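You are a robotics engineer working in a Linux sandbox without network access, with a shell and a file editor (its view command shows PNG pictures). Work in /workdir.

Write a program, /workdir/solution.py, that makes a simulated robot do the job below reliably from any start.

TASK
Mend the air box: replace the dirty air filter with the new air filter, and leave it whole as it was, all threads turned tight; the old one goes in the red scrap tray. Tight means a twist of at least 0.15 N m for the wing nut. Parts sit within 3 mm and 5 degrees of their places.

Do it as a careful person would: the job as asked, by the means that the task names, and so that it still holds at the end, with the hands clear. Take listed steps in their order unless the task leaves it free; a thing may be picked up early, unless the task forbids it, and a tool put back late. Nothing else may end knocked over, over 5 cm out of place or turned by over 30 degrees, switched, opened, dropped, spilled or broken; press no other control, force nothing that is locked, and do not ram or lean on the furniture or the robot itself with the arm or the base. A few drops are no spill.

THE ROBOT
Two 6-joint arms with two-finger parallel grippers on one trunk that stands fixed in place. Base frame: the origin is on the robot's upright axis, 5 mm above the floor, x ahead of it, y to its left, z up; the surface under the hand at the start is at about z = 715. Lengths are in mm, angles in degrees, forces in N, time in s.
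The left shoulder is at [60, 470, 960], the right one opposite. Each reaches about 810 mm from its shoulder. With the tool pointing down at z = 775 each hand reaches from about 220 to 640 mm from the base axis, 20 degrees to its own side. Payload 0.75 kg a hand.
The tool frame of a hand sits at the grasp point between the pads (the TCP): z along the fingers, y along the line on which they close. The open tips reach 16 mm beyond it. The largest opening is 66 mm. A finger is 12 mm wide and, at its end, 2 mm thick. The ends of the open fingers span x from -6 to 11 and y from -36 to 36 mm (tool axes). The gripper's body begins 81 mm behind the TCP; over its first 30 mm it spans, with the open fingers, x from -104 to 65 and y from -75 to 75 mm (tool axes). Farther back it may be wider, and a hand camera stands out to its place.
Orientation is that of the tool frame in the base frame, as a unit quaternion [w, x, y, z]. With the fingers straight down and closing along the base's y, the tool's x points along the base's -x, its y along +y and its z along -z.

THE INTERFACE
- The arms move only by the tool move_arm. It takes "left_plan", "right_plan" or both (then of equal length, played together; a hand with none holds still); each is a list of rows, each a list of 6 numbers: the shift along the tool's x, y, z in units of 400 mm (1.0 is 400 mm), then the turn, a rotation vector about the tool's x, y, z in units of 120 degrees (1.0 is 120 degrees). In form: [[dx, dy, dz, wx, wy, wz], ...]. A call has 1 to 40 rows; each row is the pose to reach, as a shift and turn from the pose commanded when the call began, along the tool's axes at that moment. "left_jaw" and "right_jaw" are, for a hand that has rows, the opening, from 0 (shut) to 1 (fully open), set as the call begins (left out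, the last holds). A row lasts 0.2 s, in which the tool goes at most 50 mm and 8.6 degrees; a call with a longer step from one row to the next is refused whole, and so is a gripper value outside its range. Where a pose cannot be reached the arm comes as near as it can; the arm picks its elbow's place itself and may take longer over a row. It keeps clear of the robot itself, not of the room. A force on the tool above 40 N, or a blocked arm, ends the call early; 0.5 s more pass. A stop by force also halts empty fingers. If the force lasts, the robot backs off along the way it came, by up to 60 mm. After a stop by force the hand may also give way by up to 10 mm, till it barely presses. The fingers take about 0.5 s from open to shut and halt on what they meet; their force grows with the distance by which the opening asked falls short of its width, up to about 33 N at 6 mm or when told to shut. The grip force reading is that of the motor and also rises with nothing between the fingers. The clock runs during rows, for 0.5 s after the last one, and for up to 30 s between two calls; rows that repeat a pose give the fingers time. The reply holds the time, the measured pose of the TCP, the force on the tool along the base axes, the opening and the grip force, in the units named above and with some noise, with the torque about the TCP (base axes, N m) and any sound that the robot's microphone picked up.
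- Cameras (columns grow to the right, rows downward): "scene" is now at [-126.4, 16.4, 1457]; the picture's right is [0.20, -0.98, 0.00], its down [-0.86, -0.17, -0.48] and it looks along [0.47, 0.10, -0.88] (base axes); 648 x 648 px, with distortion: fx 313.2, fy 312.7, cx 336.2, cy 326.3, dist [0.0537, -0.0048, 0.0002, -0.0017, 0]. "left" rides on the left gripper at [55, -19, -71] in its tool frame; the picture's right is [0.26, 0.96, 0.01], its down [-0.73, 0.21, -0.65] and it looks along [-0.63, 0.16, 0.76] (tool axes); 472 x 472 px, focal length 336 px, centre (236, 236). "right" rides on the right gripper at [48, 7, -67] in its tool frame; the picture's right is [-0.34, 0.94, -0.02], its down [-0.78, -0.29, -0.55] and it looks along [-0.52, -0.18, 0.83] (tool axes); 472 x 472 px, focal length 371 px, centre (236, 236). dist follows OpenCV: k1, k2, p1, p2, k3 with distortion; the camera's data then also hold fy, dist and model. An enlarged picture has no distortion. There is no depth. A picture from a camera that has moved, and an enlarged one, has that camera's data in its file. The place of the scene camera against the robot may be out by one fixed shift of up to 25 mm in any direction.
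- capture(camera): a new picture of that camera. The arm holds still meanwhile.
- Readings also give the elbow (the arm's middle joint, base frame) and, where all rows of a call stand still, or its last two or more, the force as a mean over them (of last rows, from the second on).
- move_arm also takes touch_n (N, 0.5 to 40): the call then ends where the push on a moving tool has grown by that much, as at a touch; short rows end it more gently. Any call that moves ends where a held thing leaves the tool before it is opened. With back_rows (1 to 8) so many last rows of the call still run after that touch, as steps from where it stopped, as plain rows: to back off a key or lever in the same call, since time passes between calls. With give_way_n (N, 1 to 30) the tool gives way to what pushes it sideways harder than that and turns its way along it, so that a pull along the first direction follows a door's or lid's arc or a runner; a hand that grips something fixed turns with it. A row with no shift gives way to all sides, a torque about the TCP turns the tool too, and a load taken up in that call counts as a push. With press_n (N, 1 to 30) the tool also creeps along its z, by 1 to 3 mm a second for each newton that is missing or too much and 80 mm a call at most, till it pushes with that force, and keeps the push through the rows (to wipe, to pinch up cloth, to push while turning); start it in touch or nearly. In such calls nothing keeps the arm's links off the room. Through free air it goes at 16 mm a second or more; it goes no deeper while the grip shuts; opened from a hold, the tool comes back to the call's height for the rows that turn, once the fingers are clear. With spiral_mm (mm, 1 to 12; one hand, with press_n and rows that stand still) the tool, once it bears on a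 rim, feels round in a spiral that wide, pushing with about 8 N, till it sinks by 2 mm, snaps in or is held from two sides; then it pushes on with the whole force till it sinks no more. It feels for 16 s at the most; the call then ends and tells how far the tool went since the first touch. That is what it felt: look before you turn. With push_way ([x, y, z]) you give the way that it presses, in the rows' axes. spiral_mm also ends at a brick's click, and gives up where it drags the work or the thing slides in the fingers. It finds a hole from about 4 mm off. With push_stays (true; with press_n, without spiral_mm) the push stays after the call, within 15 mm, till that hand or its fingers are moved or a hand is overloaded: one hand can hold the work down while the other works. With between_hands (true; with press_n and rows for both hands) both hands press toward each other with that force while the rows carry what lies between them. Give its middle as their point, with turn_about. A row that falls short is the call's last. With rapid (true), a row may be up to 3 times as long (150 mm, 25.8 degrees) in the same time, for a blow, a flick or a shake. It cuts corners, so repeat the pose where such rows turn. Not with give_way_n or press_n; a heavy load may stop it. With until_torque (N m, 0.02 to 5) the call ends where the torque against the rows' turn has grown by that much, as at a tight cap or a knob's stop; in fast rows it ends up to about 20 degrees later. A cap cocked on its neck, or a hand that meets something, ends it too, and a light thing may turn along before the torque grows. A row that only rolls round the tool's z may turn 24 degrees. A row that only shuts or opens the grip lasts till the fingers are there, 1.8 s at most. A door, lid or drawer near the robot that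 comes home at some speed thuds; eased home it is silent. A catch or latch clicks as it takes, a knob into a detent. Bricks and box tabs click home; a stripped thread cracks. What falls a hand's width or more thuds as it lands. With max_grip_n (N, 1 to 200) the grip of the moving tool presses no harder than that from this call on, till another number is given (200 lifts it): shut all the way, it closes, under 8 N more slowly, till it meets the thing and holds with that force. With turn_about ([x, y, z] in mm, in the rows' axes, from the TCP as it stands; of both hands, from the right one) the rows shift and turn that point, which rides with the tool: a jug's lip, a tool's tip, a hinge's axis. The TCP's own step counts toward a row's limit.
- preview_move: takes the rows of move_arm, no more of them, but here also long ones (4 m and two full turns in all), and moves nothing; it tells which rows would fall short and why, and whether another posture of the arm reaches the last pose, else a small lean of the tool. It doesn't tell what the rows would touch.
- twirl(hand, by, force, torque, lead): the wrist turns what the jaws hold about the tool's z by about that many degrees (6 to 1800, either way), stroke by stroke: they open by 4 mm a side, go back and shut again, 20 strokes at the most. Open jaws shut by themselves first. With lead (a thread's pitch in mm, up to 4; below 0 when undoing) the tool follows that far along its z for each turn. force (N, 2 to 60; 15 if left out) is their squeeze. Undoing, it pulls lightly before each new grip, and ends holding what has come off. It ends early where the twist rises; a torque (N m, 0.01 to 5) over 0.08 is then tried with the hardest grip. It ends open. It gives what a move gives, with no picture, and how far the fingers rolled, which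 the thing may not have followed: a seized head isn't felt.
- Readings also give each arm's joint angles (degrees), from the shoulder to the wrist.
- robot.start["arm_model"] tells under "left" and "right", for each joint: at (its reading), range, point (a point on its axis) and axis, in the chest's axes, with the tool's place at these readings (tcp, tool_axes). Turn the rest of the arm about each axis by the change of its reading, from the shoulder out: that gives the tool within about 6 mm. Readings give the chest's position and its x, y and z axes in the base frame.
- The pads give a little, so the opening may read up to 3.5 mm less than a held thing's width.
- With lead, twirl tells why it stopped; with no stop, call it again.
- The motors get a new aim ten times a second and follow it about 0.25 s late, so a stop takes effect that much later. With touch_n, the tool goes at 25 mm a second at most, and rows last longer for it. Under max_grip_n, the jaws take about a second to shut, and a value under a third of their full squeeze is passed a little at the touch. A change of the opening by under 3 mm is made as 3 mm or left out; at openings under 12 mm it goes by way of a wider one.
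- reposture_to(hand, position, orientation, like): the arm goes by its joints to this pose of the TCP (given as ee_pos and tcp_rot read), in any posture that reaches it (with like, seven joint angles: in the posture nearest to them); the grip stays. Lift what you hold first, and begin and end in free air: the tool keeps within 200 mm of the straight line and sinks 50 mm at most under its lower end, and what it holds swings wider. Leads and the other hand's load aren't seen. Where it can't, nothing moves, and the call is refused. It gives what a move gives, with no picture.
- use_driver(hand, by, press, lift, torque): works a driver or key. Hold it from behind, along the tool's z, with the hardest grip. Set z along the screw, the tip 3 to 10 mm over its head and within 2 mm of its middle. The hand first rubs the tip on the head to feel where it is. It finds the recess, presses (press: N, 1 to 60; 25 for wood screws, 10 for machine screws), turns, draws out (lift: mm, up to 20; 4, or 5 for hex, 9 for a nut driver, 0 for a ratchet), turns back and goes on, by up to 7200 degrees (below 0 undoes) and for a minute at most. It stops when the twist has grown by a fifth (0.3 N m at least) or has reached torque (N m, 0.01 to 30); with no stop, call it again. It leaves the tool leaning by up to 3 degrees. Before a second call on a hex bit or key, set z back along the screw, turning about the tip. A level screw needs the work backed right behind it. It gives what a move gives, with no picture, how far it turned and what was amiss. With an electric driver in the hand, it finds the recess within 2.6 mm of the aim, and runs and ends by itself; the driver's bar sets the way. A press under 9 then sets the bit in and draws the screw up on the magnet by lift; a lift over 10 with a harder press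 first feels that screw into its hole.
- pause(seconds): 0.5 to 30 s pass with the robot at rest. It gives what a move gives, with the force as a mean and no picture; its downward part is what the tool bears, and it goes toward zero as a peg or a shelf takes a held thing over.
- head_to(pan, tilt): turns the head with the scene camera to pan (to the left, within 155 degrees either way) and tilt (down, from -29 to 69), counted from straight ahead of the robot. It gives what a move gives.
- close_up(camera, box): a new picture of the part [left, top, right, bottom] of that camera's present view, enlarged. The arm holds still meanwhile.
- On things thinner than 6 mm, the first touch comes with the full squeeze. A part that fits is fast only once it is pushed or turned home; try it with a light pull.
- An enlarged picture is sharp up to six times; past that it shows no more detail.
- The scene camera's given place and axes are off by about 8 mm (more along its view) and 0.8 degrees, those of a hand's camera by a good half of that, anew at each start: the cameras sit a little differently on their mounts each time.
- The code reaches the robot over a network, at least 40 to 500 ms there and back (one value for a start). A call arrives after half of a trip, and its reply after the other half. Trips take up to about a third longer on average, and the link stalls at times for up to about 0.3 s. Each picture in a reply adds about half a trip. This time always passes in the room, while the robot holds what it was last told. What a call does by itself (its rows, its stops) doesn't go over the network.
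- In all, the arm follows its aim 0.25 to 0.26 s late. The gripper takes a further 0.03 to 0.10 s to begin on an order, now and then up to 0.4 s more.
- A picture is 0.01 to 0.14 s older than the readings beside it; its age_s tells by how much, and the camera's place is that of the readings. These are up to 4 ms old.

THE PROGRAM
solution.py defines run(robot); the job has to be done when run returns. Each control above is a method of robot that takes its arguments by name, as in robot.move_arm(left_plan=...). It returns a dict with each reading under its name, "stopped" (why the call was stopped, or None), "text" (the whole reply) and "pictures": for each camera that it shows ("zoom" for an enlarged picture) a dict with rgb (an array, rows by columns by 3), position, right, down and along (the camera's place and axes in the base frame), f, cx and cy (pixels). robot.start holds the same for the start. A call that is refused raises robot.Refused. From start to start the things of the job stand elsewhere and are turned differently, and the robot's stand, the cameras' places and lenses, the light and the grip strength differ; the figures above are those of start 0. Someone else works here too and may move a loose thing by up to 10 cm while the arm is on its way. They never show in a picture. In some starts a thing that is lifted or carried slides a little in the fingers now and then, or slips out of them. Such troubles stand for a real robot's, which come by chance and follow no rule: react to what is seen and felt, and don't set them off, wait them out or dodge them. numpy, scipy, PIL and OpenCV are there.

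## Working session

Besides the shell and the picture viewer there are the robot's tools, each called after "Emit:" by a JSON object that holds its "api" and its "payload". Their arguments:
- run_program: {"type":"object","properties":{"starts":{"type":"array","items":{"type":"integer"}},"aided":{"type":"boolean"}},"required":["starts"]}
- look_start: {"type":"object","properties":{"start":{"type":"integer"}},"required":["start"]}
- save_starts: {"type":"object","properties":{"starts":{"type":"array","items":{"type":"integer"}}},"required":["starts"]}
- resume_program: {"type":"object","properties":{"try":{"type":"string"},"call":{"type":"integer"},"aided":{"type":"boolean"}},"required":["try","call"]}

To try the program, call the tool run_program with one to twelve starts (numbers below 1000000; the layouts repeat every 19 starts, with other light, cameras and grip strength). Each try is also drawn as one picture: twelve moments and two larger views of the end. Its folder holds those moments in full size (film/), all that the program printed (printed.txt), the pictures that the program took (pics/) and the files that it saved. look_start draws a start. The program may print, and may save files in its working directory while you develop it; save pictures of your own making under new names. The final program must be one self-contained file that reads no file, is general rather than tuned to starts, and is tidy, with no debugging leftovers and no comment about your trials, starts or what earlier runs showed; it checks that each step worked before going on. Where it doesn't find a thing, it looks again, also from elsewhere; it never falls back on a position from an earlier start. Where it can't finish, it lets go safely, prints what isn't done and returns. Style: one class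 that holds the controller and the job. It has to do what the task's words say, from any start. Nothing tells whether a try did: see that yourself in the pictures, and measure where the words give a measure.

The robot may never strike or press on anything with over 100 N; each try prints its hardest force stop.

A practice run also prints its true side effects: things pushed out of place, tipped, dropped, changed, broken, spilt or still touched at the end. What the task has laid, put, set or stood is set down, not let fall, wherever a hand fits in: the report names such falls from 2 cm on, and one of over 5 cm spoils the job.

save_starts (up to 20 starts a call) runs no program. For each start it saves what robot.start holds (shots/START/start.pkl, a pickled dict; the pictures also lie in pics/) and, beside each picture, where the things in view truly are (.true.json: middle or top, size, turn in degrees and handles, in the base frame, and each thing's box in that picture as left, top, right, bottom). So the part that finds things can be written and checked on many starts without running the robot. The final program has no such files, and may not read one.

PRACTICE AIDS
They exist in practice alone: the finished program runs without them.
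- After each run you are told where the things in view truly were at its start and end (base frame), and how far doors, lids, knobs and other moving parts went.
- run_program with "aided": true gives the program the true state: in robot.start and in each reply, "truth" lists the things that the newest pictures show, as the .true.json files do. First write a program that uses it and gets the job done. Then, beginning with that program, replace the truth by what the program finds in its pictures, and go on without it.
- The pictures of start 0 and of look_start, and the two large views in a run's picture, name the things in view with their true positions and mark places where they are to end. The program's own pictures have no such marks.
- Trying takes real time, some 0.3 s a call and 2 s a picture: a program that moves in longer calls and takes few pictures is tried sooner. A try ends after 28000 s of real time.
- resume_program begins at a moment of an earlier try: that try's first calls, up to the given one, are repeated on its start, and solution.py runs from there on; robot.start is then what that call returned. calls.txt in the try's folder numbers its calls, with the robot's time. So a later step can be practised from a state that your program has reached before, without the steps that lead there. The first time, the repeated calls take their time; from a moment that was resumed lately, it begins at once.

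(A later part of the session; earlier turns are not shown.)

```bash
cd /workdir && sed -n 1,400p src/b_job.py
```

```text
# ---------------------------------------------------------------- the job

GOOD_FIT = 0.55
IMPOSSIBLE = 1e5      # cost of a pose that the arm cannot take
PAD_CENTRE = 4.5      # the pads lie this far along the tool's x from the roll axis
WING_SPAN = 30
THREAD = 6            # turns, and mm, from a nut's first bite to its seat
TIGHT = 0.46          # N m as read; covers all friction on top of the twist asked for
DECK_EDGE, DECK_TOP = 185, 835  # the robot's own deck
WING_GRASP = shift(z=20.5) @ turn(z=90) @ DOWN
PROBES = [(0, 0)] * 3 + [(radius * np.cos(angle), radius * np.sin(angle))
                         for radius, count in ((1.6, 6), (3.2, 10)) for angle in np.arange(count) * 2 * np.pi / count]
HAND = np.array([[x, y, z] for z, xs, ys in ((16, (5,), (-30, 30)), (-20, (-12, 18), (-45, 45)), (-55, (70,), (-25, 25)),
                                             (-81, (-104, -50, 0, 65), (-75, -25, 25, 75))) for x in xs for y in ys])


def thing(name, model, room, seat=None, **traits):
    """What is known of a thing.

    room: half sizes of the table that it takes up, with the fingers. seat: its pose in the box.
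    catch: how far over the seat it stops if it misses. lean: how far the tool may lean there.
    widths: the fingers' opening on it along each of its axes.
    grips, side_grips: the pads' poses on it when it stands and when it has toppled. rests, leanings: how
    it may lie on a level top, and on other things. where: "box", "tray", "table", "hand", "astray" if it
    came to lie elsewhere, or None if it has to be sought. spot: the table room set aside for it.
    """
    return SimpleNamespace(name=name, model=model, room=prism(*room, 10, 0, 0), seat=seat, pose=None, spot=None,
                           middle=shift(z=corners(model)[:, 2].max() / 2), **traits)


class AirBoxRepair:
    def __init__(self, robot):
        self.robot = robot
        self.state = dict(robot.start)
        self.arms = [self.new_arm(name) for name in ("left", "right")]
        self.held = self.hold = None  # the thing in the hand and its pose in the tool frame
        self.link = np.eye(4)         # from where the hand reckons the held thing to be to where it is seen
        self.overview = self.table = self.tall = None
        self.drawn = np.zeros(2)      # how far the hands have slid the box
        self.box = thing("air box", BASE, (115, 65), where="table")
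        self.tray = thing("scrap tray", TRAY, (85, 65), where="table")
        self.cover = thing(
            "cover", COVER + HOLES, (90, 51), shift(z=40), where="box", catch=14, lean=8, widths=(30, 30, 0),
            grips=[shift(z=60)], side_grips=[], rests=[turn()],
            leanings=[turn(x, y) for x in (0, -18, 18, -36, 36) for y in (0, -18, 18)])
        self.old, self.new = self.filters = [thing(
            name, FILTER, (55, 42), shift(z=14), where=where, catch=6, lean=22, widths=(0, 47, 55),
            grips=[shift(z=48) @ turn(y=lean) for lean in (0, -7, 7, -14, 14)],
            side_grips=[shift(z=27.6) @ turn(x=side) @ shift(z=24) @ turn(y=lean)
                        for side in (90, -90) for lean in (0, -14, 14)],
            rests=[turn(x) for x in (0, 90, -90)],
            leanings=[turn(y=y) @ turn(x) for x in (0, -25, 25, -60, 60, -90, 90) for y in (0, -25, 25)])
            for name, where in (("dirty filter", "box"), ("new filter", "table"))]
        self.nuts = [thing(
            name, NUT, (32, 22), shift(x, 0, 80 + THREAD), where="box", catch=5, lean=8, widths=(WING_SPAN, 13.5, 0),
            grips=[shift(z=18.5)],
            side_grips=[shift(z=10) @ turn(x=side * angle) @ turn(z=90) @ shift(z=12.5)
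                        for side in (1, -1) for angle in range(60, 131, 10)],
            rests=[turn(x) for x in (0, 90, -90, 122, -122)],
            leanings=[turn(x) @ turn(z=roll) for x in (90, -90) for roll in (16, -16)])
            for name, x in (("first wing nut", 64), ("second wing nut", -64))]
        self.parts = [*self.filters, self.cover, *self.nuts]
        self.things = [self.box, self.tray, *self.parts]

    # ------------------------------------------------------------ moving an arm

    def new_arm(self, name):
        """skew: the tool's true turn against its readings. mount: the camera's shift against its data.

        view: the camera's picture from the arm's rest. out: whether the arm has left its rest.
        """
        model = self.state["arm_model"][name]
        chest = shift(*self.state["chest position"])
        shoulder = apply(chest, model["point"][1])
        return SimpleNamespace(name=name, model=model, chest=chest, shoulder=shoulder,
                               tip=frame(model["tcp"], np.transpose(model["tool_axes"])),
                               view=None, command=None, bias=np.zeros((2, 6)), skew=np.eye(4), mount=np.eye(4), out=False)

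    def call(self, control, **arguments):
        reply = getattr(self.robot, control)(**arguments)
        self.state.update(reply)
        return reply

    def reading(self, key):
        return self.state[f"{self.arm.name}_{key}"]

    def read_pose(self):
        return frame(self.reading("ee_pos"), Rotation.from_quat(np.roll(self.reading("tcp_rot"), -1)).as_matrix())

    def joints(self):
        return backward(self.arm, self.read_pose(), np.array(self.reading("joint angles"))[JOINTS])

    def tool(self):
        """Where the tool truly is."""
        return frame(self.reading("ee_pos"), self.arm.skew @ self.read_pose())

    def as_read(self, pose):
        return frame(pose[:3, 3], self.arm.skew.T @ pose)

    def reachable(self, pose, pivot=None):
        pose = within_reach(self.arm, self.as_read(pose), pivot)
        return frame(pose[:3, 3], self.arm.skew @ pose)

    def play(self, rows, **options):
        """Run rows given in mm and degrees, and notice if the held thing gets lost."""
        arm = self.arm
        options[f"{arm.name}_plan"] = (np.array(rows) / [400, 400, 400, 120, 120, 120]).tolist()
        stopped = self.call("move_arm", **options)["stopped"]
        arm.command = self.read_pose() if stopped else arm.command @ shift(*rows[-1][:3]) @ turn(*rows[-1][3:])
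        if self.held and (self.reading("opening") < 2 or "left the tool" in (stopped or "")):
            lost, self.held = self.held, None
            lost.pose, lost.where = self.tool() @ self.hold, None
            raise InterruptedError(f"the {lost.name} slipped out of the fingers")
        return stopped

    def command(self, poses):
        """Send the arm's aim through these poses."""
        aims = [self.arm.command]
        for pose in poses:
            step = inv(aims[-1]) @ pose
            count = int(max(norm(step[:3, 3]) / 48, norm(turn_of(step)) / 8)) + 1
            aims += [blend(aims[-1], pose, part) for part in np.arange(1, count + 1) / count]
        for first in range(1, len(aims), 22):
            rows = inv(self.arm.command) @ np.array(aims[first:first + 22])
            stopped = self.play([np.r_[row[:3, 3], turn_of(row)] for row in rows])
            if stopped:
                raise InterruptedError(f"the arm was stopped: {stopped}")

    def move(self, goal, pace=30, learn=False):
        """Move the tool, aiming each joint ahead by its lag. In free air it can learn from the miss."""
        arm, course = self.arm, [self.joints()]
        for pose in path(arm, self.read_pose(), within_reach(arm, self.as_read(goal)), pace):
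            course.append(backward(arm, pose, course[-1]))
        slack = [0.02, 0.025, 0.04, 0.06, 0.06, 0.1]
        ways = np.sign(course[-1] - course[0]) * (abs(course[-1] - course[0]) > slack)
        last, aims = course[0], []
        for angles in course[1:]:
            moving = abs(angles - last) > slack
            ways, last = np.where(moving, np.sign(angles - last), ways), np.where(moving, angles, last)
            if not aims:
                aims.append(course[0] + lag(arm, angles, ways))
            aims.append(angles + lag(arm, angles, ways))
        self.command([forward(arm, angles)[0] for angles in aims + aims[-1:]])
        if learn and not self.strained():
            arm.bias += np.clip(course[-1] - self.joints(), -0.6, 0.6) * np.where([ways < 0, ways > 0], 0.45, 0.2)

    def strained(self):
        """Whether the tool meets more force than the joints' friction explains."""
        force = self.reading("wrist_force")
        return force[2] > 20 or norm(force) > 30

    def settle(self, goal, tolerance=1.0, pace=10):
        goal = self.reachable(goal)
        for _ in range(8):
            miss = inv(goal) @ self.tool()
            if max(norm(miss[:3, 3] * [1, 1, 0.6]), norm(turn_of(miss))) < tolerance:
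                return
            self.move(goal, pace, learn=True)
            if self.strained():
                return

    def lower(self, goal, press=0):
        """Sink in short stages till press beyond the goal or a touch; returns the height left."""
        height = (self.tool() - goal)[2, 3]
        for aim in np.linspace(height, -press, int(abs(height + press) / 5) + 2)[1:]:
            self.move(shift(z=aim) @ goal, 2.5)
            height = (self.tool() - goal)[2, 3]
            if height - aim > 3.5:
                break
        return height

    def travel(self, goal, pace=30):
        """Go up, across and down, no higher than it takes to clear what lies on the way."""
        start, goal = self.tool(), self.reachable(goal)
        points = np.vstack([HAND[:2], corners(self.held.model, self.hold)]) if self.held else HAND[:2]
        poses, chart = [start] + path(self.arm, start, goal, 25), grown(self.heights(), 15)
        hang = max(pose[2, 3] - apply(pose, points)[:, 2].min() for pose in poses)
        height = chart[footprint(np.vstack([apply(pose, points) for pose in poses]))].max() + hang + 15
        for pose in poses:
            body = apply(pose, HAND)
            height = max(height, pose[2, 3] + (sample(chart, cells(body)) + 10 - body[:, 2]).max())
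        if start[2, 3] < height - 4:
            self.move(shift(z=height - start[2, 3]) @ start, pace / 3)
        self.move(shift(z=max(height - goal[2, 3], 0)) @ goal, pace)

    def ease(self):
        """Aim where the tool is, so that the arm pushes no way."""
        angles = self.joints()
        self.command([forward(self.arm, angles + lag(self.arm, angles, 0))[0]])

    def spin(self, angle, pace=23, **options):
        """Roll the wrist alone; positive is anticlockwise from above."""
        count = int(np.ceil(abs(angle) / pace)) or 1
        stopped = self.play([[0, 0, 0, 0, 0, -angle * k / count] for k in range(1, count + 1)], **options)
        if stopped:
            self.ease()
        return stopped

    def jaws(self, opening):
        self.play([[0.0] * 6], **{f"{self.arm.name}_jaw": opening / 66})

    def roll(self, pose):
        return stance(self.arm, self.as_read(pose))[3]

    def porch(self):
        """A high pose between the arm's rest and the work."""
        way = self.box.pose[:2, 3] - self.arm.shoulder[:2]
        return shift(*(self.arm.shoulder + [*(380 * way / norm(way)), 70])) @ DOWN

    def rest(self):
        """A pose aside of the work, from which the hand's camera sees the box past the fingertips."""
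        shoulder = self.arm.shoulder
        wrist = shoulder + [190, 30 * np.sign(shoulder[1]), 290]
        way = (self.box.pose[:3, 3] if self.overview else [400, 0, shoulder[2] - 240]) - wrist
        heading, slant = np.degrees(np.arctan2([way[1], norm(way[:2])], [way[0], -way[2]]))
        return shift(*wrist) @ turn(z=heading) @ turn(y=12 - slant) @ DOWN @ shift(z=TOOL_LENGTH)

    def stow(self):
        """Take the arm to its rest, out of the scene camera's view and of the other arm's way."""
        arm = self.arm
        if arm.out:
            self.travel(self.porch(), 40)
        if arm.out or not arm.view:
            rest = self.rest()
            self.call("reposture_to", hand=arm.name, position=rest[:3, 3].tolist(),
                      orientation=np.roll(Rotation.from_matrix(rest[:3, :3]).as_quat(), 1).tolist())
            arm.command, arm.out = rest, False
            self.play([[0.0] * 6] * 4, **({} if self.held else {f"{arm.name}_jaw": 1}))
            arm.view = self.hand_picture()

    def use(self, arm):
        if arm is not self.arm:
            self.stow()
            self.arm = arm
        if not arm.out:
            arm.out = True
            self.move(self.porch(), 40)

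    # ------------------------------------------------------------ looking

    def overlook(self):
        """The scene camera's whole view, free of distortion."""
        size = len(self.robot.start["pictures"]["scene"]["rgb"])
        return picture(self.call("close_up", camera="scene", box=[0, 0, size, size])["pictures"]["zoom"], "scene")

    def close_up(self, view, pose, span):
        """A new, enlarged picture around a pose, from a camera that has not moved since this view."""
        whole, size = moved(view.whole, view.fix), len(view.whole.clear)
        half = np.clip(span * whole.focal / norm((pose - whole.pose)[:3, 3]), size / 12, size / 2)
        middle = np.clip(project(whole, pose[:3, 3]), half, size - half)
        reply = self.call("close_up", camera=view.camera, box=[int(edge) for edge in (*(middle - half), *(middle + half))])
        return moved(picture(reply["pictures"]["zoom"], view.camera, view.whole), view.fix)

    def hand_picture(self, mask=True):
        name = self.arm.name
        pic = picture(self.call("capture", camera=name)["pictures"][name], name)
        pic = moved(pic, self.tool() @ self.arm.mount @ inv(self.read_pose()))
        if mask:
            hide(pic, fingers(self.reading("opening")), self.tool())
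        return pic

    def views(self):
        """The views of the cameras that are not at work."""
        return [self.overview] + [arm.view for arm in self.arms if not arm.out]

    def model_of(self, item):
        """A thing as it looks now: the box with what is on it, and a filter that is no redder than the tray."""
        if item.model is FILTER and self.table is not None and apart(item.pose, self.tray.pose) < 130:
            return [(points, None if cue is None else CONTRAST, layer) for points, cue, layer in FILTER]
        if item is not self.box:
            return item.model
        model = BASE + INSIDE
        for part in (*self.filters, self.cover):
            model += placed(part.model, part.seat) if part.where == "box" else []
        for nut in self.nuts:
            model += placed(NUT[:1] if nut.where == "box" else STUD, nut.seat @ shift(z=-THREAD))
        return model if self.cover.where else BASE + placed(COVER, self.cover.seat, cue=False)

    def screen(self, pic, item, pose):
        """Leave out of a picture the things that stand between the camera and a thing at this pose."""
        place, line = footprint([pose[:3, 3]]), footprint([pose[:3, 3], pic.pose[:3, 3]])
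        for other in self.things:
            if other is not item and other.where in ("table", "tray", "astray"):
                for points, _, _ in placed(self.model_of(other), other.pose):
                    top, patch = points[points[:, 2] > points[:, 2].max() - 1], footprint(points)
                    if top[0, 2] > pose[2, 3] + 12 and (patch & line).any():
                        pic.clear[silhouette(pic, points) & ~(silhouette(pic, top) & (patch & place).any())] = 0
        return pic

    def note(self, item, pose):
        """Keep a thing's pose; what is on the box goes with the box."""
        item.pose = pose
        for part in self.parts:
            if item is self.box and part.where == "box":
                twist = yaw_of(inv(pose) @ part.pose) if part.model is NUT and part.pose is not None else 0
                part.pose = pose @ part.seat @ turn(z=twist)

    def sight(self, item, span=8, spin=6, tilt=2.0, pic=None):
        """Find a thing near its known pose with the hand's camera.

        The things stand level, so a small tilt in the picture is the hand's own.
        """
        pic = pic or self.hand_picture()
        step = min(1.5 + span / 12, 2.5 if item.model is NUT else 6)
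        pose, quality = match([pic], self.model_of(item), turned(item.pose, spin, 15 if item.model is NUT else 6),
                              span, step, [6, 6, 3 + span / 8, tilt, tilt, 6])
        if quality < GOOD_FIT:
            return False
        if tilt >= 1 and tilt_of(pose) < (10 if item is self.box else 3.5):
            change = np.r_[0, 0, 0, -lean_of(pose)]
            pose, pic.pose = (nudged(seen, change, self.tool()[:3, 3]) for seen in (pose, pic.pose))
            self.arm.skew = nudged(self.arm.skew, change)
        self.note(item, pose)
        return True

    def expect(self, item, span=8, spin=6, tilt=2.0):
        """Sight a thing, further afield if it has been moved."""
        pic = self.hand_picture()
        for other in self.parts:
            if other is not item and other.model is item.model and other.where:
                length, width, height = corners(other.model).max(0)
                hide(pic, [(prism(length + 8, width + 8, 5, 0, height), None, 0)], other.pose)
        if not (self.sight(item, span, spin, tilt, pic) or self.sight(item, 120, 90, tilt, pic)):
            item.where = None
            raise InterruptedError(f"the {item.name} is not where it was")
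        return pic

    def sight_hold(self, pic=None):
        """See how the held thing sits in the fingers; tells whether it could be made out."""
        pics = [moved(pic or self.hand_picture(), inv(self.tool()))]
        self.held.pose = self.tool() @ self.hold
        model = self.model_of(self.held)
        hold, quality = match(pics, model, turned(self.hold, 4, 4), 4, 1.5, [3, 1, 3, 1, 3, 4])
        if quality < 0.7:
            slides = [shift(z=sink) @ turn(y=tip) @ turn(z=twist) @ self.hold
                      for sink in (-4, 0, 4, 8, 12) for tip in range(-24, 25, 8) for twist in (-10, 0, 10)]
            slid, slid_quality = match(pics, model, slides, 8, 2, [4, 1, 4, 2, 6, 6])
            if slid_quality > quality + 0.1:
                hold, quality = slid, slid_quality
        if quality >= GOOD_FIT:
            self.hold = hold
        return quality >= GOOD_FIT

    def watch(self, item, pose):
        """Pictures of the box, with a thing at this pose, from all cameras that make it out.

        Each camera's pose is corrected so that it shows the box where the box is known to be.
        """
        close = item.model is NUT and item is self.held
        pics = [self.close_up(view, *((pose, 80) if close else (self.box.pose @ shift(z=40), 150))) for view in self.views()]
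        for pic in pics:
            self.screen(pic, self.box, self.box.pose)
            if self.arm.out:
                hide(pic, fingers(self.reading("opening")) + PALM, self.link @ self.tool())
        if close:
            pics.append(moved(self.hand_picture(), self.link))
        model = self.model_of(self.box) + [(part[0], None, 20) for part in placed(item.model, inv(self.box.pose) @ pose)]
        found = [(pic, *match([pic], model, turned(self.box.pose, 6, 3), 30, 2.5, [6, 6, 6, 1, 1, 4])) for pic in pics]
        pics = [moved(pic, self.box.pose @ inv(seen)) for pic, seen, quality in found if quality > GOOD_FIT - 0.1]
        if not pics:
            self.box.where = None
            raise InterruptedError("the air box is not where it was")
        return pics

    def observe(self):
        """See where the held part is against the box, and a nut against its very stud; None if it is not made out."""
        item, reckoned = self.held, self.tool() @ self.hold
        guess = self.link @ reckoned
        pics = self.watch(item, guess)
        stereo = 1 if len(pics) > 1 else 0.01
        tilt = 0.01 if item.model is NUT else stereo
        seen, quality = match(pics, item.model, [shift(z=rise * stereo) @ guess for rise in (0, -4, 4, -8, 8)], 14, 2,
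                              [4, 4, 4 * stereo, tilt, tilt, 3])
        if quality < GOOD_FIT:
            return None
        if item.model is NUT:
            stud = self.box.pose @ item.seat @ shift(z=-THREAD)
            for pic in pics:
                hide(pic, NUT, seen)
            found, quality = fit(pics, STUD, stud, [1, 1, 0.01, 0.01, 0.01, 0.01], (5, 3, 3))
            seen = shift(*(seen - guess + (stud - found) * (quality > GOOD_FIT))[:3, 3]) @ guess
        self.link = seen @ inv(reckoned)
        return seen

    def view_box(self, span=15, spin=6):
        """Look at the whole box from over one of its ends."""
        views = [self.reachable(self.box.pose @ turn(z=yaw) @ shift(z=190) @ DOWN @ shift(x=35), self.box.pose[:3, 3])
                 for yaw in (0, 180)]
        self.travel(min(views, key=lambda view: abs(self.roll(view))))
        return self.expect(self.box, span, spin)

    def spot(self, item, pic, guesses, span, step):
        """Search a picture for a thing that stands on the table, and check the likely places in enlargements."""
        model, best = self.model_of(item), (None, GOOD_FIT)
        doubt = [8, 8, 12 if self.box.pose is None else 0.05, 0.1, 0.1, 8]
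        for guess in search([pic], model, guesses, span, step):
            found = match([self.close_up(pic, guess @ shift(z=30), 150)], model, turned(guess, 12, 6), 25, 3, doubt)
```

```bash
cd /workdir && sed -n 400,760p src/b_job.py
```

```text
            found = match([self.close_up(pic, guess @ shift(z=30), 150)], model, turned(guess, 12, 6), 25, 3, doubt)
            best = max(best, found, key=lambda result: result[1])
            if best[1] > 0.72:
                break
        if best[0] is not None:
            self.note(item, level(best[0]))
        return best[0] is not None

    def survey(self):
        """With the arms aside, find the things and the free table."""
        for arm in self.arms:
            self.arm = arm
            self.stow()

        def spotted(item):
            table_z = self.arm.shoulder[2] - 240 if self.box.pose is None else self.box.pose[2, 3]
            guesses = [shift(470, y, table_z) @ turn(z=yaw) for y in (-270, 270) for yaw in range(0, 180, 10)]
            return self.spot(item, self.overview, guesses, 270, 8)

        for pan, tilt in ((0, 55), (25, 48), (-25, 48)):
            self.call("head_to", pan=pan, tilt=tilt)
            self.overview = self.overlook()
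            missing = [item.name for item in (self.box, self.new, self.tray) if not spotted(item)]
            if not missing:
                break
        else:
            raise RuntimeError(f"cannot find the {' and the '.join(missing)}")
        self.chart_table()
        seen = self.box.pose
        for arm in sorted(self.arms, key=lambda each: -norm(each.shoulder - seen[:3, 3])):
            self.calibrate(arm, yaw_of(seen))
        self.stow()
        found = self.box.pose
        self.spot(self.box, self.close_up(self.overview, seen, 200), [seen], 30, 6)
        if apart(self.box.pose, seen) > 10:
            raise InterruptedError("the air box has been moved")
        change = shift(*(found - seen)[:3, 3])
        self.overview = moved(self.overview, change)
        for item in (self.box, self.new, self.tray):
            self.note(item, change @ item.pose)
        hide(self.overview, DECK, np.eye(4))
        self.chart_table()
        return True

    def calibrate(self, arm, box_yaw):
        """Place the hand's camera by the fingertips in its picture, and level and align the hand by the box."""
        self.use(arm)
        best = (arm.mount, 0.0)
        bearing = stance(arm, self.box.pose @ DOWN)[1]
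        for roll in (0, 70, -70, 140):
            view = shift(*self.box.pose[:3, 3]) @ turn(z=bearing + roll) @ shift(z=175) @ DOWN @ shift(x=50)
            self.travel(self.reachable(view, self.box.pose[:3, 3]))
            pose, quality = match([self.hand_picture(mask=False)], fingers(self.reading("opening")),
                                  [self.tool() @ shift(z=depth) for depth in range(-14, 15, 2)], 15, 1,
                                  [5, 5, 5, 0.005, 0.005, 0.005])
            best = max(best, (inv(pose) @ self.tool() @ arm.mount, quality), key=lambda result: result[1])
            if quality > 0.85:
                break
        arm.mount = shift(*best[0][:3, 3])
        self.view_box(span=50, spin=12)
        change = np.r_[0, 0, 0, 0, 0, wrap(box_yaw - yaw_of(self.box.pose))]
        arm.skew = nudged(arm.skew, change)
        self.note(self.box, nudged(self.box.pose, change, self.tool()[:3, 3]))

    def seek(self, item):
        """The pose of a part that was let go, dropped or moved: sought where it was last, and ever further around."""
        views, model = self.watch(item, item.pose), self.model_of(item)
        size, step = (80, 2.5) if item.model is NUT else (130, 6)
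        floor = shift(*(item.pose @ item.middle)[:2, 3], self.box.pose[2, 3]) @ turn(z=yaw_of(item.pose))
        twins = [other.pose for other in self.parts if other.model is item.model and other.where]

        def look(pose, span):
            return [self.screen(self.close_up(view, pose, span), item, pose) for view in views]

        def lying(attitudes):
            return [pose for attitude in attitudes for pose in turned(floor, 84, 12) @ resting(item.model, attitude)]

        best = match(look(item.pose, size), model, [shift(z=-drop) @ item.pose for drop in (0, 4, 8)], 12, 2, [5] * 6)
        for span, rises in ((130, [0]), (75, range(0, 81, 10 if item.model is NUT else 16)), (330, [0])):
            if best[1] > 0.65:
                break
            pics = [self.close_up(view, floor, span + size - 40) for view in views]
            guesses = [floor] if item.model is NUT else lying(item.leanings if len(rises) > 1 else item.rests)
            guesses = [shift(z=rise) @ guess for rise in rises for guess in guesses]
            for place in search(pics, LUMP if item.model is NUT else model, guesses, span, step):
                if best[1] <= 0.65 and all(apart(place, twin) > 20 for twin in twins):
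                    ways = [shift(*((place - pose) @ item.middle)[:3, 3]) @ pose for pose in lying(item.rests + item.leanings)]
                    found = match(look(place, size), model, [place] + ways, 3 * step, 0.6 * step, [5, 5, 5, 8, 8, 8], 8)
                    best = max(best, found, key=lambda result: result[1])
        if best[1] < GOOD_FIT:
            raise RuntimeError(f"cannot find the {item.name}")
        return best[0]

    def find(self, item):
        """Find a thing with the arms aside, and note where it rests."""
        self.stow()
        if item.seat is None:
            if not any(self.spot(item, self.close_up(view, item.pose, span + 100), turned(item.pose, 80, 10), span, 6)
                       for span in (130, 300) for view in self.views()):
                raise RuntimeError(f"cannot find the {item.name}")
            item.where = "table"
            return
        item.where = None
        item.pose, item.where = self.seek(item), "astray"
        error, in_tray = inv(self.box.pose @ item.seat) @ item.pose, inv(self.tray.pose) @ item.pose @ item.middle
        if item.model is NUT:
            seated = norm(error[:2, 3]) < 3 and error[2, 3] < 2.5 and tilt_of(error) < 15
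        else:
            seated = norm(error[:3, 3]) < 3.3 and max(tilt_of(error), abs(wrap(yaw_of(error), 180))) < 3.3
        if seated:
            item.where = "box"
        elif (abs(in_tray[:3, 3]) < [75, 55, 43]).all():
            item.where = "tray"

    # ------------------------------------------------------------ planning

    def chart_table(self):
        """Chart the bare table: the smooth area that the things stand on, and what the box hides or shades of it."""
        pic = self.overview
        pixels = project(pic, np.dstack([GRID, np.full(GRID.shape[:2], self.box.pose[2, 3])]))

        def behind(item, margin=50):
            shapes = [silhouette(pic, part[0]) for part in placed(self.model_of(item), item.pose)]
            hidden = sample(np.float32(np.any(shapes, axis=0)), pixels) > 0.5
            return grown(hidden, 20) + grown(footprint(apply(item.pose, item.room)), margin) > 0

        shades = cv2.GaussianBlur(np.dstack([sample(pic.planes[cue], pixels) for cue in (LIGHT, RED, BLUE)]), (0, 0), 0.8)
        smooth = cv2.morphologyEx(shades, cv2.MORPH_GRADIENT, np.ones((3, 3))).max(2) < 0.13
        smooth &= GRID[..., 0] > DECK_EDGE + 70  # the deck hides what is nearer
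        standing = (self.box, self.tray, self.new)
        between = smooth & footprint(np.vstack([apply(item.pose, item.room) for item in standing]))
        between &= ~np.any([behind(item, 0) for item in standing], axis=0)
        smooth &= (shades - np.median(shades[between], axis=0) < [0.33, 0.2, 0.2]).all(2)
        labels = cv2.connectedComponents(np.uint8(smooth), connectivity=4)[1]
        bare = np.isin(labels, np.flatnonzero(np.bincount(labels[between & smooth]) > 25))
        self.table = bare | behind(self.box) & footprint(np.vstack([GRID[bare], apply(self.box.pose, self.box.room)[:, :2]]))
        unknown = ~(self.table | behind(self.tray) | behind(self.new)) & (np.cumsum(bare, 1) > 0)
        self.tall = grown(grown(~unknown, 30) == 0, 30) > 0

    def heights(self, planning=False):
        """A chart of how high things reach; for planning, with large strange things and with things yet to be parked."""
        table_z = self.box.pose[2, 3]
        chart = np.where(self.table, table_z, table_z + 45)
        chart[GRID[..., 0] <= DECK_EDGE] = DECK_TOP
        if planning:
            chart[self.tall] = table_z + 180
        for item in self.things:
            poses = [item.pose] * (item.where not in (None, "hand"))
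            for pose in poses + [item.spot] * (planning and item is self.cover and item.spot is not None):
                for points, _, _ in placed(self.model_of(item), pose):
                    chart = np.maximum(chart, footprint(points) * points[:, 2].max())
        return np.float32(chart)

    def grasps(self, grips):
        """Each arm with each tool pose that puts the pads on one of these grips."""
        tools = [grip @ turn(z=flip) @ DOWN @ shift(x=-PAD_CENTRE) for grip in grips for flip in (0, 180)]
        return list(itertools.product(self.arms, tools))

    @staticmethod
    def strain(arm, tools, heights, most_lean, most_excess):
        """What each tool pose costs in stretch, roll, lean and nearness to other things."""
        axes = arm.skew[:3, :3].T @ tools[:, :3, :3]
        wrists = tools[:, :3, 3] - TOOL_LENGTH * axes[:, :, 2] - arm.shoulder
        excess = norm(wrists + [0, 0, 20], axis=1) - EASY_REACH + 0.4 * np.maximum(-40 - wrists[:, 2], 0)
        rolls = abs(wrap(np.degrees(np.arctan2(axes[:, 1, 0] + axes[:, 0, 1], axes[:, 0, 0] - axes[:, 1, 1])
                                    - np.arctan2(-wrists[:, 1], -wrists[:, 0]))))
        straight = (axes[:, :, 2] * wrists).sum(1) / norm(wrists, axis=1) > 0.65
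        points = HAND[6:] @ tools[:, :3, :3].transpose(0, 2, 1) + tools[:, None, :3, 3]
        crowding = np.clip(sample(heights, cells(points)) + 10 - points[..., 2], 0, 25).sum(1)
        leans = np.degrees(np.arccos(np.clip(-tools[:, 2, 2], -1, 1)))
        barred = ((excess > most_excess) | (excess < -380) | (rolls > ROLL_LIMIT - 10) | straight
                  | (leans > most_lean) | (leans > 24) & (crowding > 15))
        return (0.5 * np.maximum(excess + 50, 0) + 10 * np.maximum(excess, 0) + 0.05 * rolls + 3 * crowding
                + leans * (3 + leans / 12) + IMPOSSIBLE * barred)

    def free_spots(self, item, near, arms):
        """Poses on the bare table with room for a thing and about within these arms' reach, and their costs."""
        free = self.table.copy()
        for other in self.things:
            lying = other.where in ("table", "astray")
            reserved = other.spot is not None and not (other.model is item.model is FILTER)
            for pose in ([other.pose] * lying + [other.spot] * reserved) * (other is not item):
                free &= ~footprint(apply(pose, other.room))
        clearance = cv2.distanceTransform(np.uint8(free), cv2.DIST_L2, 3) * CELL
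        places = GRID[::2, ::2]
        stretch = np.max([norm(places - arm.shoulder[:2], axis=2) for arm in arms], axis=0)
        found = []
        for yaw in range(0, 180, 15):
            rim = np.int32(np.round(apply(turn(z=yaw), item.room)[:, :2] / CELL) + 24)
            shape = cv2.fillConvexPoly(np.zeros((49, 49), np.uint8), cv2.convexHull(rim), 1)
            margin = cv2.erode(clearance, shape)[::2, ::2]
            cost = (0.2 * norm(places - near[:2, 3], axis=2) + 2 * np.maximum(30 - margin, 0)
                    + 0.3 * np.maximum(stretch - 540, 0))
            usable = (margin > 0) & (stretch < EASY_REACH + 3.5 * (item.lean - 8))
            found += [(price, *place, yaw) for price, place in zip(cost[usable], places[usable])]
        found = sorted(found)[:1500]
        poses = [shift(x, y, self.box.pose[2, 3]) @ turn(z=yaw + flip) for _, x, y, yaw in found for flip in (0, 180)]
        return np.reshape(poses, (-1, 4, 4)), np.repeat([entry[0] for entry in found], 2)

    def route(self, item, where):
        """The arm, grasp and goal that take a thing to a place, or to the table for another grasp to go on from.

        Returns these and the kind of place of that goal.
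        """
        heights = grown(self.heights(planning=True), 15)

        def costs(options, poses, most_lean=62, most_excess=0):
            return np.array([self.strain(arm, np.array(poses) @ grasp, heights, most_lean, most_excess)
                             for arm, grasp in options])

        source = self.tool() @ self.hold if item is self.held else item.pose
        toppled = bool(tilt_of(source) > 48)
        if item is self.held:
            starts, taking = [(self.arm, inv(self.hold))], np.zeros((1, 1))
        else:
            starts = self.grasps(item.grips + item.side_grips * toppled)
            taking = costs(starts, [source], 50, 0 if item.where == "box" else 110)

        def cheapest(kind, poses, extra, *limits):
            swings = np.degrees(np.arccos(np.clip(np.array(poses)[:, :3, 0] @ source[:3, 0], -1, 1)))
            total = taking + costs(starts, poses, *limits) + 0.1 * swings + extra
            if not total.size or total.min() >= IMPOSSIBLE:
                return None
            start, goal = np.unravel_index(total.argmin(), total.shape)
            return *starts[start], poses[goal], kind

        plan, near, arms = None, source, [starts[taking.argmin()][0]]
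        onward, giving = self.grasps(item.grips), None
        if where != "table":
            goals, extra = self.goals(item, where)
            limits = (35, 110) if where == "tray" else (item.lean, 5 * (item is self.held))
            plan = cheapest(where, goals, extra, *limits)
            giving = costs(onward, goals, *limits).min(1, keepdims=True)
            near, arms = goals[0], arms + [onward[giving.argmin()][0]]
        if not plan and toppled:
            spots, extra = self.free_spots(item, source, arms[:1])
            tipped, lying = (np.vstack([spots @ resting(item.model, turn(tilt)) for tilt in tilts])
                             for tilts in ((30, -30), (90, -90)))
            steep = self.grasps([grip for grip in item.side_grips if item.model is FILTER or tilt_of(grip) < 65])
            plan = (cheapest("astray", tipped, np.tile(extra, 2))
                    or steep and cheapest("astray", lying, np.tile(extra, 2) + costs(steep, lying).min(0)))
        elif not plan:
            spots, extra = self.free_spots(item, near, arms)
            plan = cheapest("table", spots, extra + (0 if giving is None else (giving + costs(onward, spots)).min(0)))
        if not plan:
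            raise RuntimeError(f"there is no way to take the {item.name} to the {where}")
        return plan

    def goals(self, item, where):
        """The poses that a thing may end at in the box or in the tray, and their costs."""
        if where == "box":
            period = 15 if item.model is NUT else 180 if item.model is FILTER else 360
            return [self.box.pose @ item.seat @ turn(z=yaw) for yaw in range(0, 360, period)], 0
        inside = [(x, y, yaw, resting(item.model, rest)) for x in (-15, 0, 15) for y in (-15, 0, 15)
                  for yaw in range(0, 360, 15) for rest in item.rests if abs(y) + 23 * abs(np.sin(np.radians(yaw))) < 24]
        return ([self.tray.pose @ shift(x, y, 4) @ turn(z=yaw) @ rest for x, y, yaw, rest in inside],
                [abs(x) + 2 * abs(y) + 50 * abs(np.sin(np.radians(yaw))) for x, y, yaw, _ in inside])

    def reserve_spots(self):
        """Set table room aside for all that has to be put down; tells whether the job can be done so."""
        for part in self.parts:
            part.spot = None
        try:
            for part, where in zip(self.parts, ("tray", "box", "table", "table", "table")):
                goal, kind = self.route(part, where)[2:]
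                part.spot = goal if kind == "table" else None
        except RuntimeError:
            return False
        return True

    def stretch(self, arm, pose):
        """How far the wrist is from the shoulder with the tool upright over a nut at this pose."""
        return norm(pose[:3, 3] + [0, 0, 40] + TOOL_LENGTH * arm.skew[2, :3] - arm.shoulder)

    def working_place(self):
        """The nearest place for the box at which the hands can do the job."""
        home = self.box.pose
        for move in sorted(itertools.product(range(-150, 151, 10), repeat=2), key=norm):
            pose, margin = shift(*move) @ home, 12 * any(move)
            if any(min(self.stretch(arm, pose @ nut.seat) for arm in self.arms) > EASY_REACH - margin for nut in self.nuts):
                continue
            swept = footprint(np.vstack([apply(each, self.box.room) for each in (home, pose)]))
            if (swept & ~self.table).any():
                continue
            self.note(self.box, pose)
            workable = self.reserve_spots()
            self.note(self.box, home)
            if workable:
                return pose
        raise RuntimeError("the box cannot be brought within reach")

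    # ------------------------------------------------------------ handling

    def close_in(self, item, grasp, gap=66):
        """Bring the open fingers round a thing, looking at it on the way."""
        planned = item.pose
        if self.reading("opening") < 63:
            self.jaws(66)
        view = self.reachable(planned @ grasp @ shift(20, 0, -75), planned[:3, 3])
        self.travel(view)
        self.settle(view, 8, 20)
        self.expect(item, 30, 12)
        if apart(item.pose, planned) > 35 or norm(turn_of(item.pose @ inv(planned))) > 20:
            raise InterruptedError(f"the {item.name} lies otherwise than planned for")
        self.settle(item.pose @ grasp @ shift(z=-36), 3)
        if gap < 66:
            self.jaws(gap)
        self.expect(item)
        goal = self.reachable(item.pose @ grasp)
        if apart(goal @ shift(z=-27), self.tool()) > 22:
            raise InterruptedError(f"the {item.name} has moved")
        self.settle(goal @ shift(z=-27), 2)
        for depth in (18, 9, 0):
            height = self.lower(goal @ shift(z=-depth))
            if height > (5 if depth else 6):
                raise InterruptedError(f"the fingers met something at the {item.name}")
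        self.settle(shift(z=height * (height > 2.5)) @ goal)

    def holds(self, width):
        return abs(self.reading("opening") - width) < 4

    def grip(self, width):
        self.jaws(0)
        return self.holds(width)

    def take(self, item):
        """Note that a thing is in the fingers, which have drawn it to their middle."""
        self.held, self.hold, item.where = item, inv(self.tool()) @ item.pose, "hand"
        middle = (self.hold @ item.middle)[:3, 3]
        across = self.hold[:3, abs(self.hold[1, :3]).argmax()]
        squaring = np.degrees(np.arcsin(np.cross(across, [0, np.sign(across[1]), 0])))
        self.hold = nudged(self.hold, np.r_[0, -middle[1], 0, squaring], middle)

    def release(self):
        item, self.held = self.held, None
        item.pose, item.where = self.tool() @ self.hold, "table"
        self.ease()
        self.let_go()

    def let_go(self):
        self.jaws(min(self.reading("opening") + 20, 66))

    def withdraw(self):
        self.move(self.tool() @ shift(z=-35), 8)

    def pick(self, item, grasp):
        width = item.widths[abs(grasp[:3, 1]).argmax()]
        self.close_in(item, grasp, width + 20 if item.model is NUT else 66)
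        if not self.grip(width):
            item.where = None
            raise InterruptedError(f"the fingers missed the {item.name}")
        self.take(item)
        self.move(shift(z=18) @ self.tool(), 4)

    def set_down(self, item, goal, kind):
        """Carry the held thing to a place on the table or in the tray and stand it there."""
        middle = (goal @ item.middle)[:3, 3]
        self.travel(shift(z=20) @ self.reachable(goal @ inv(self.hold), middle), 20)
        self.sight_hold()
        if kind == "tray":
            self.check_tray()
```

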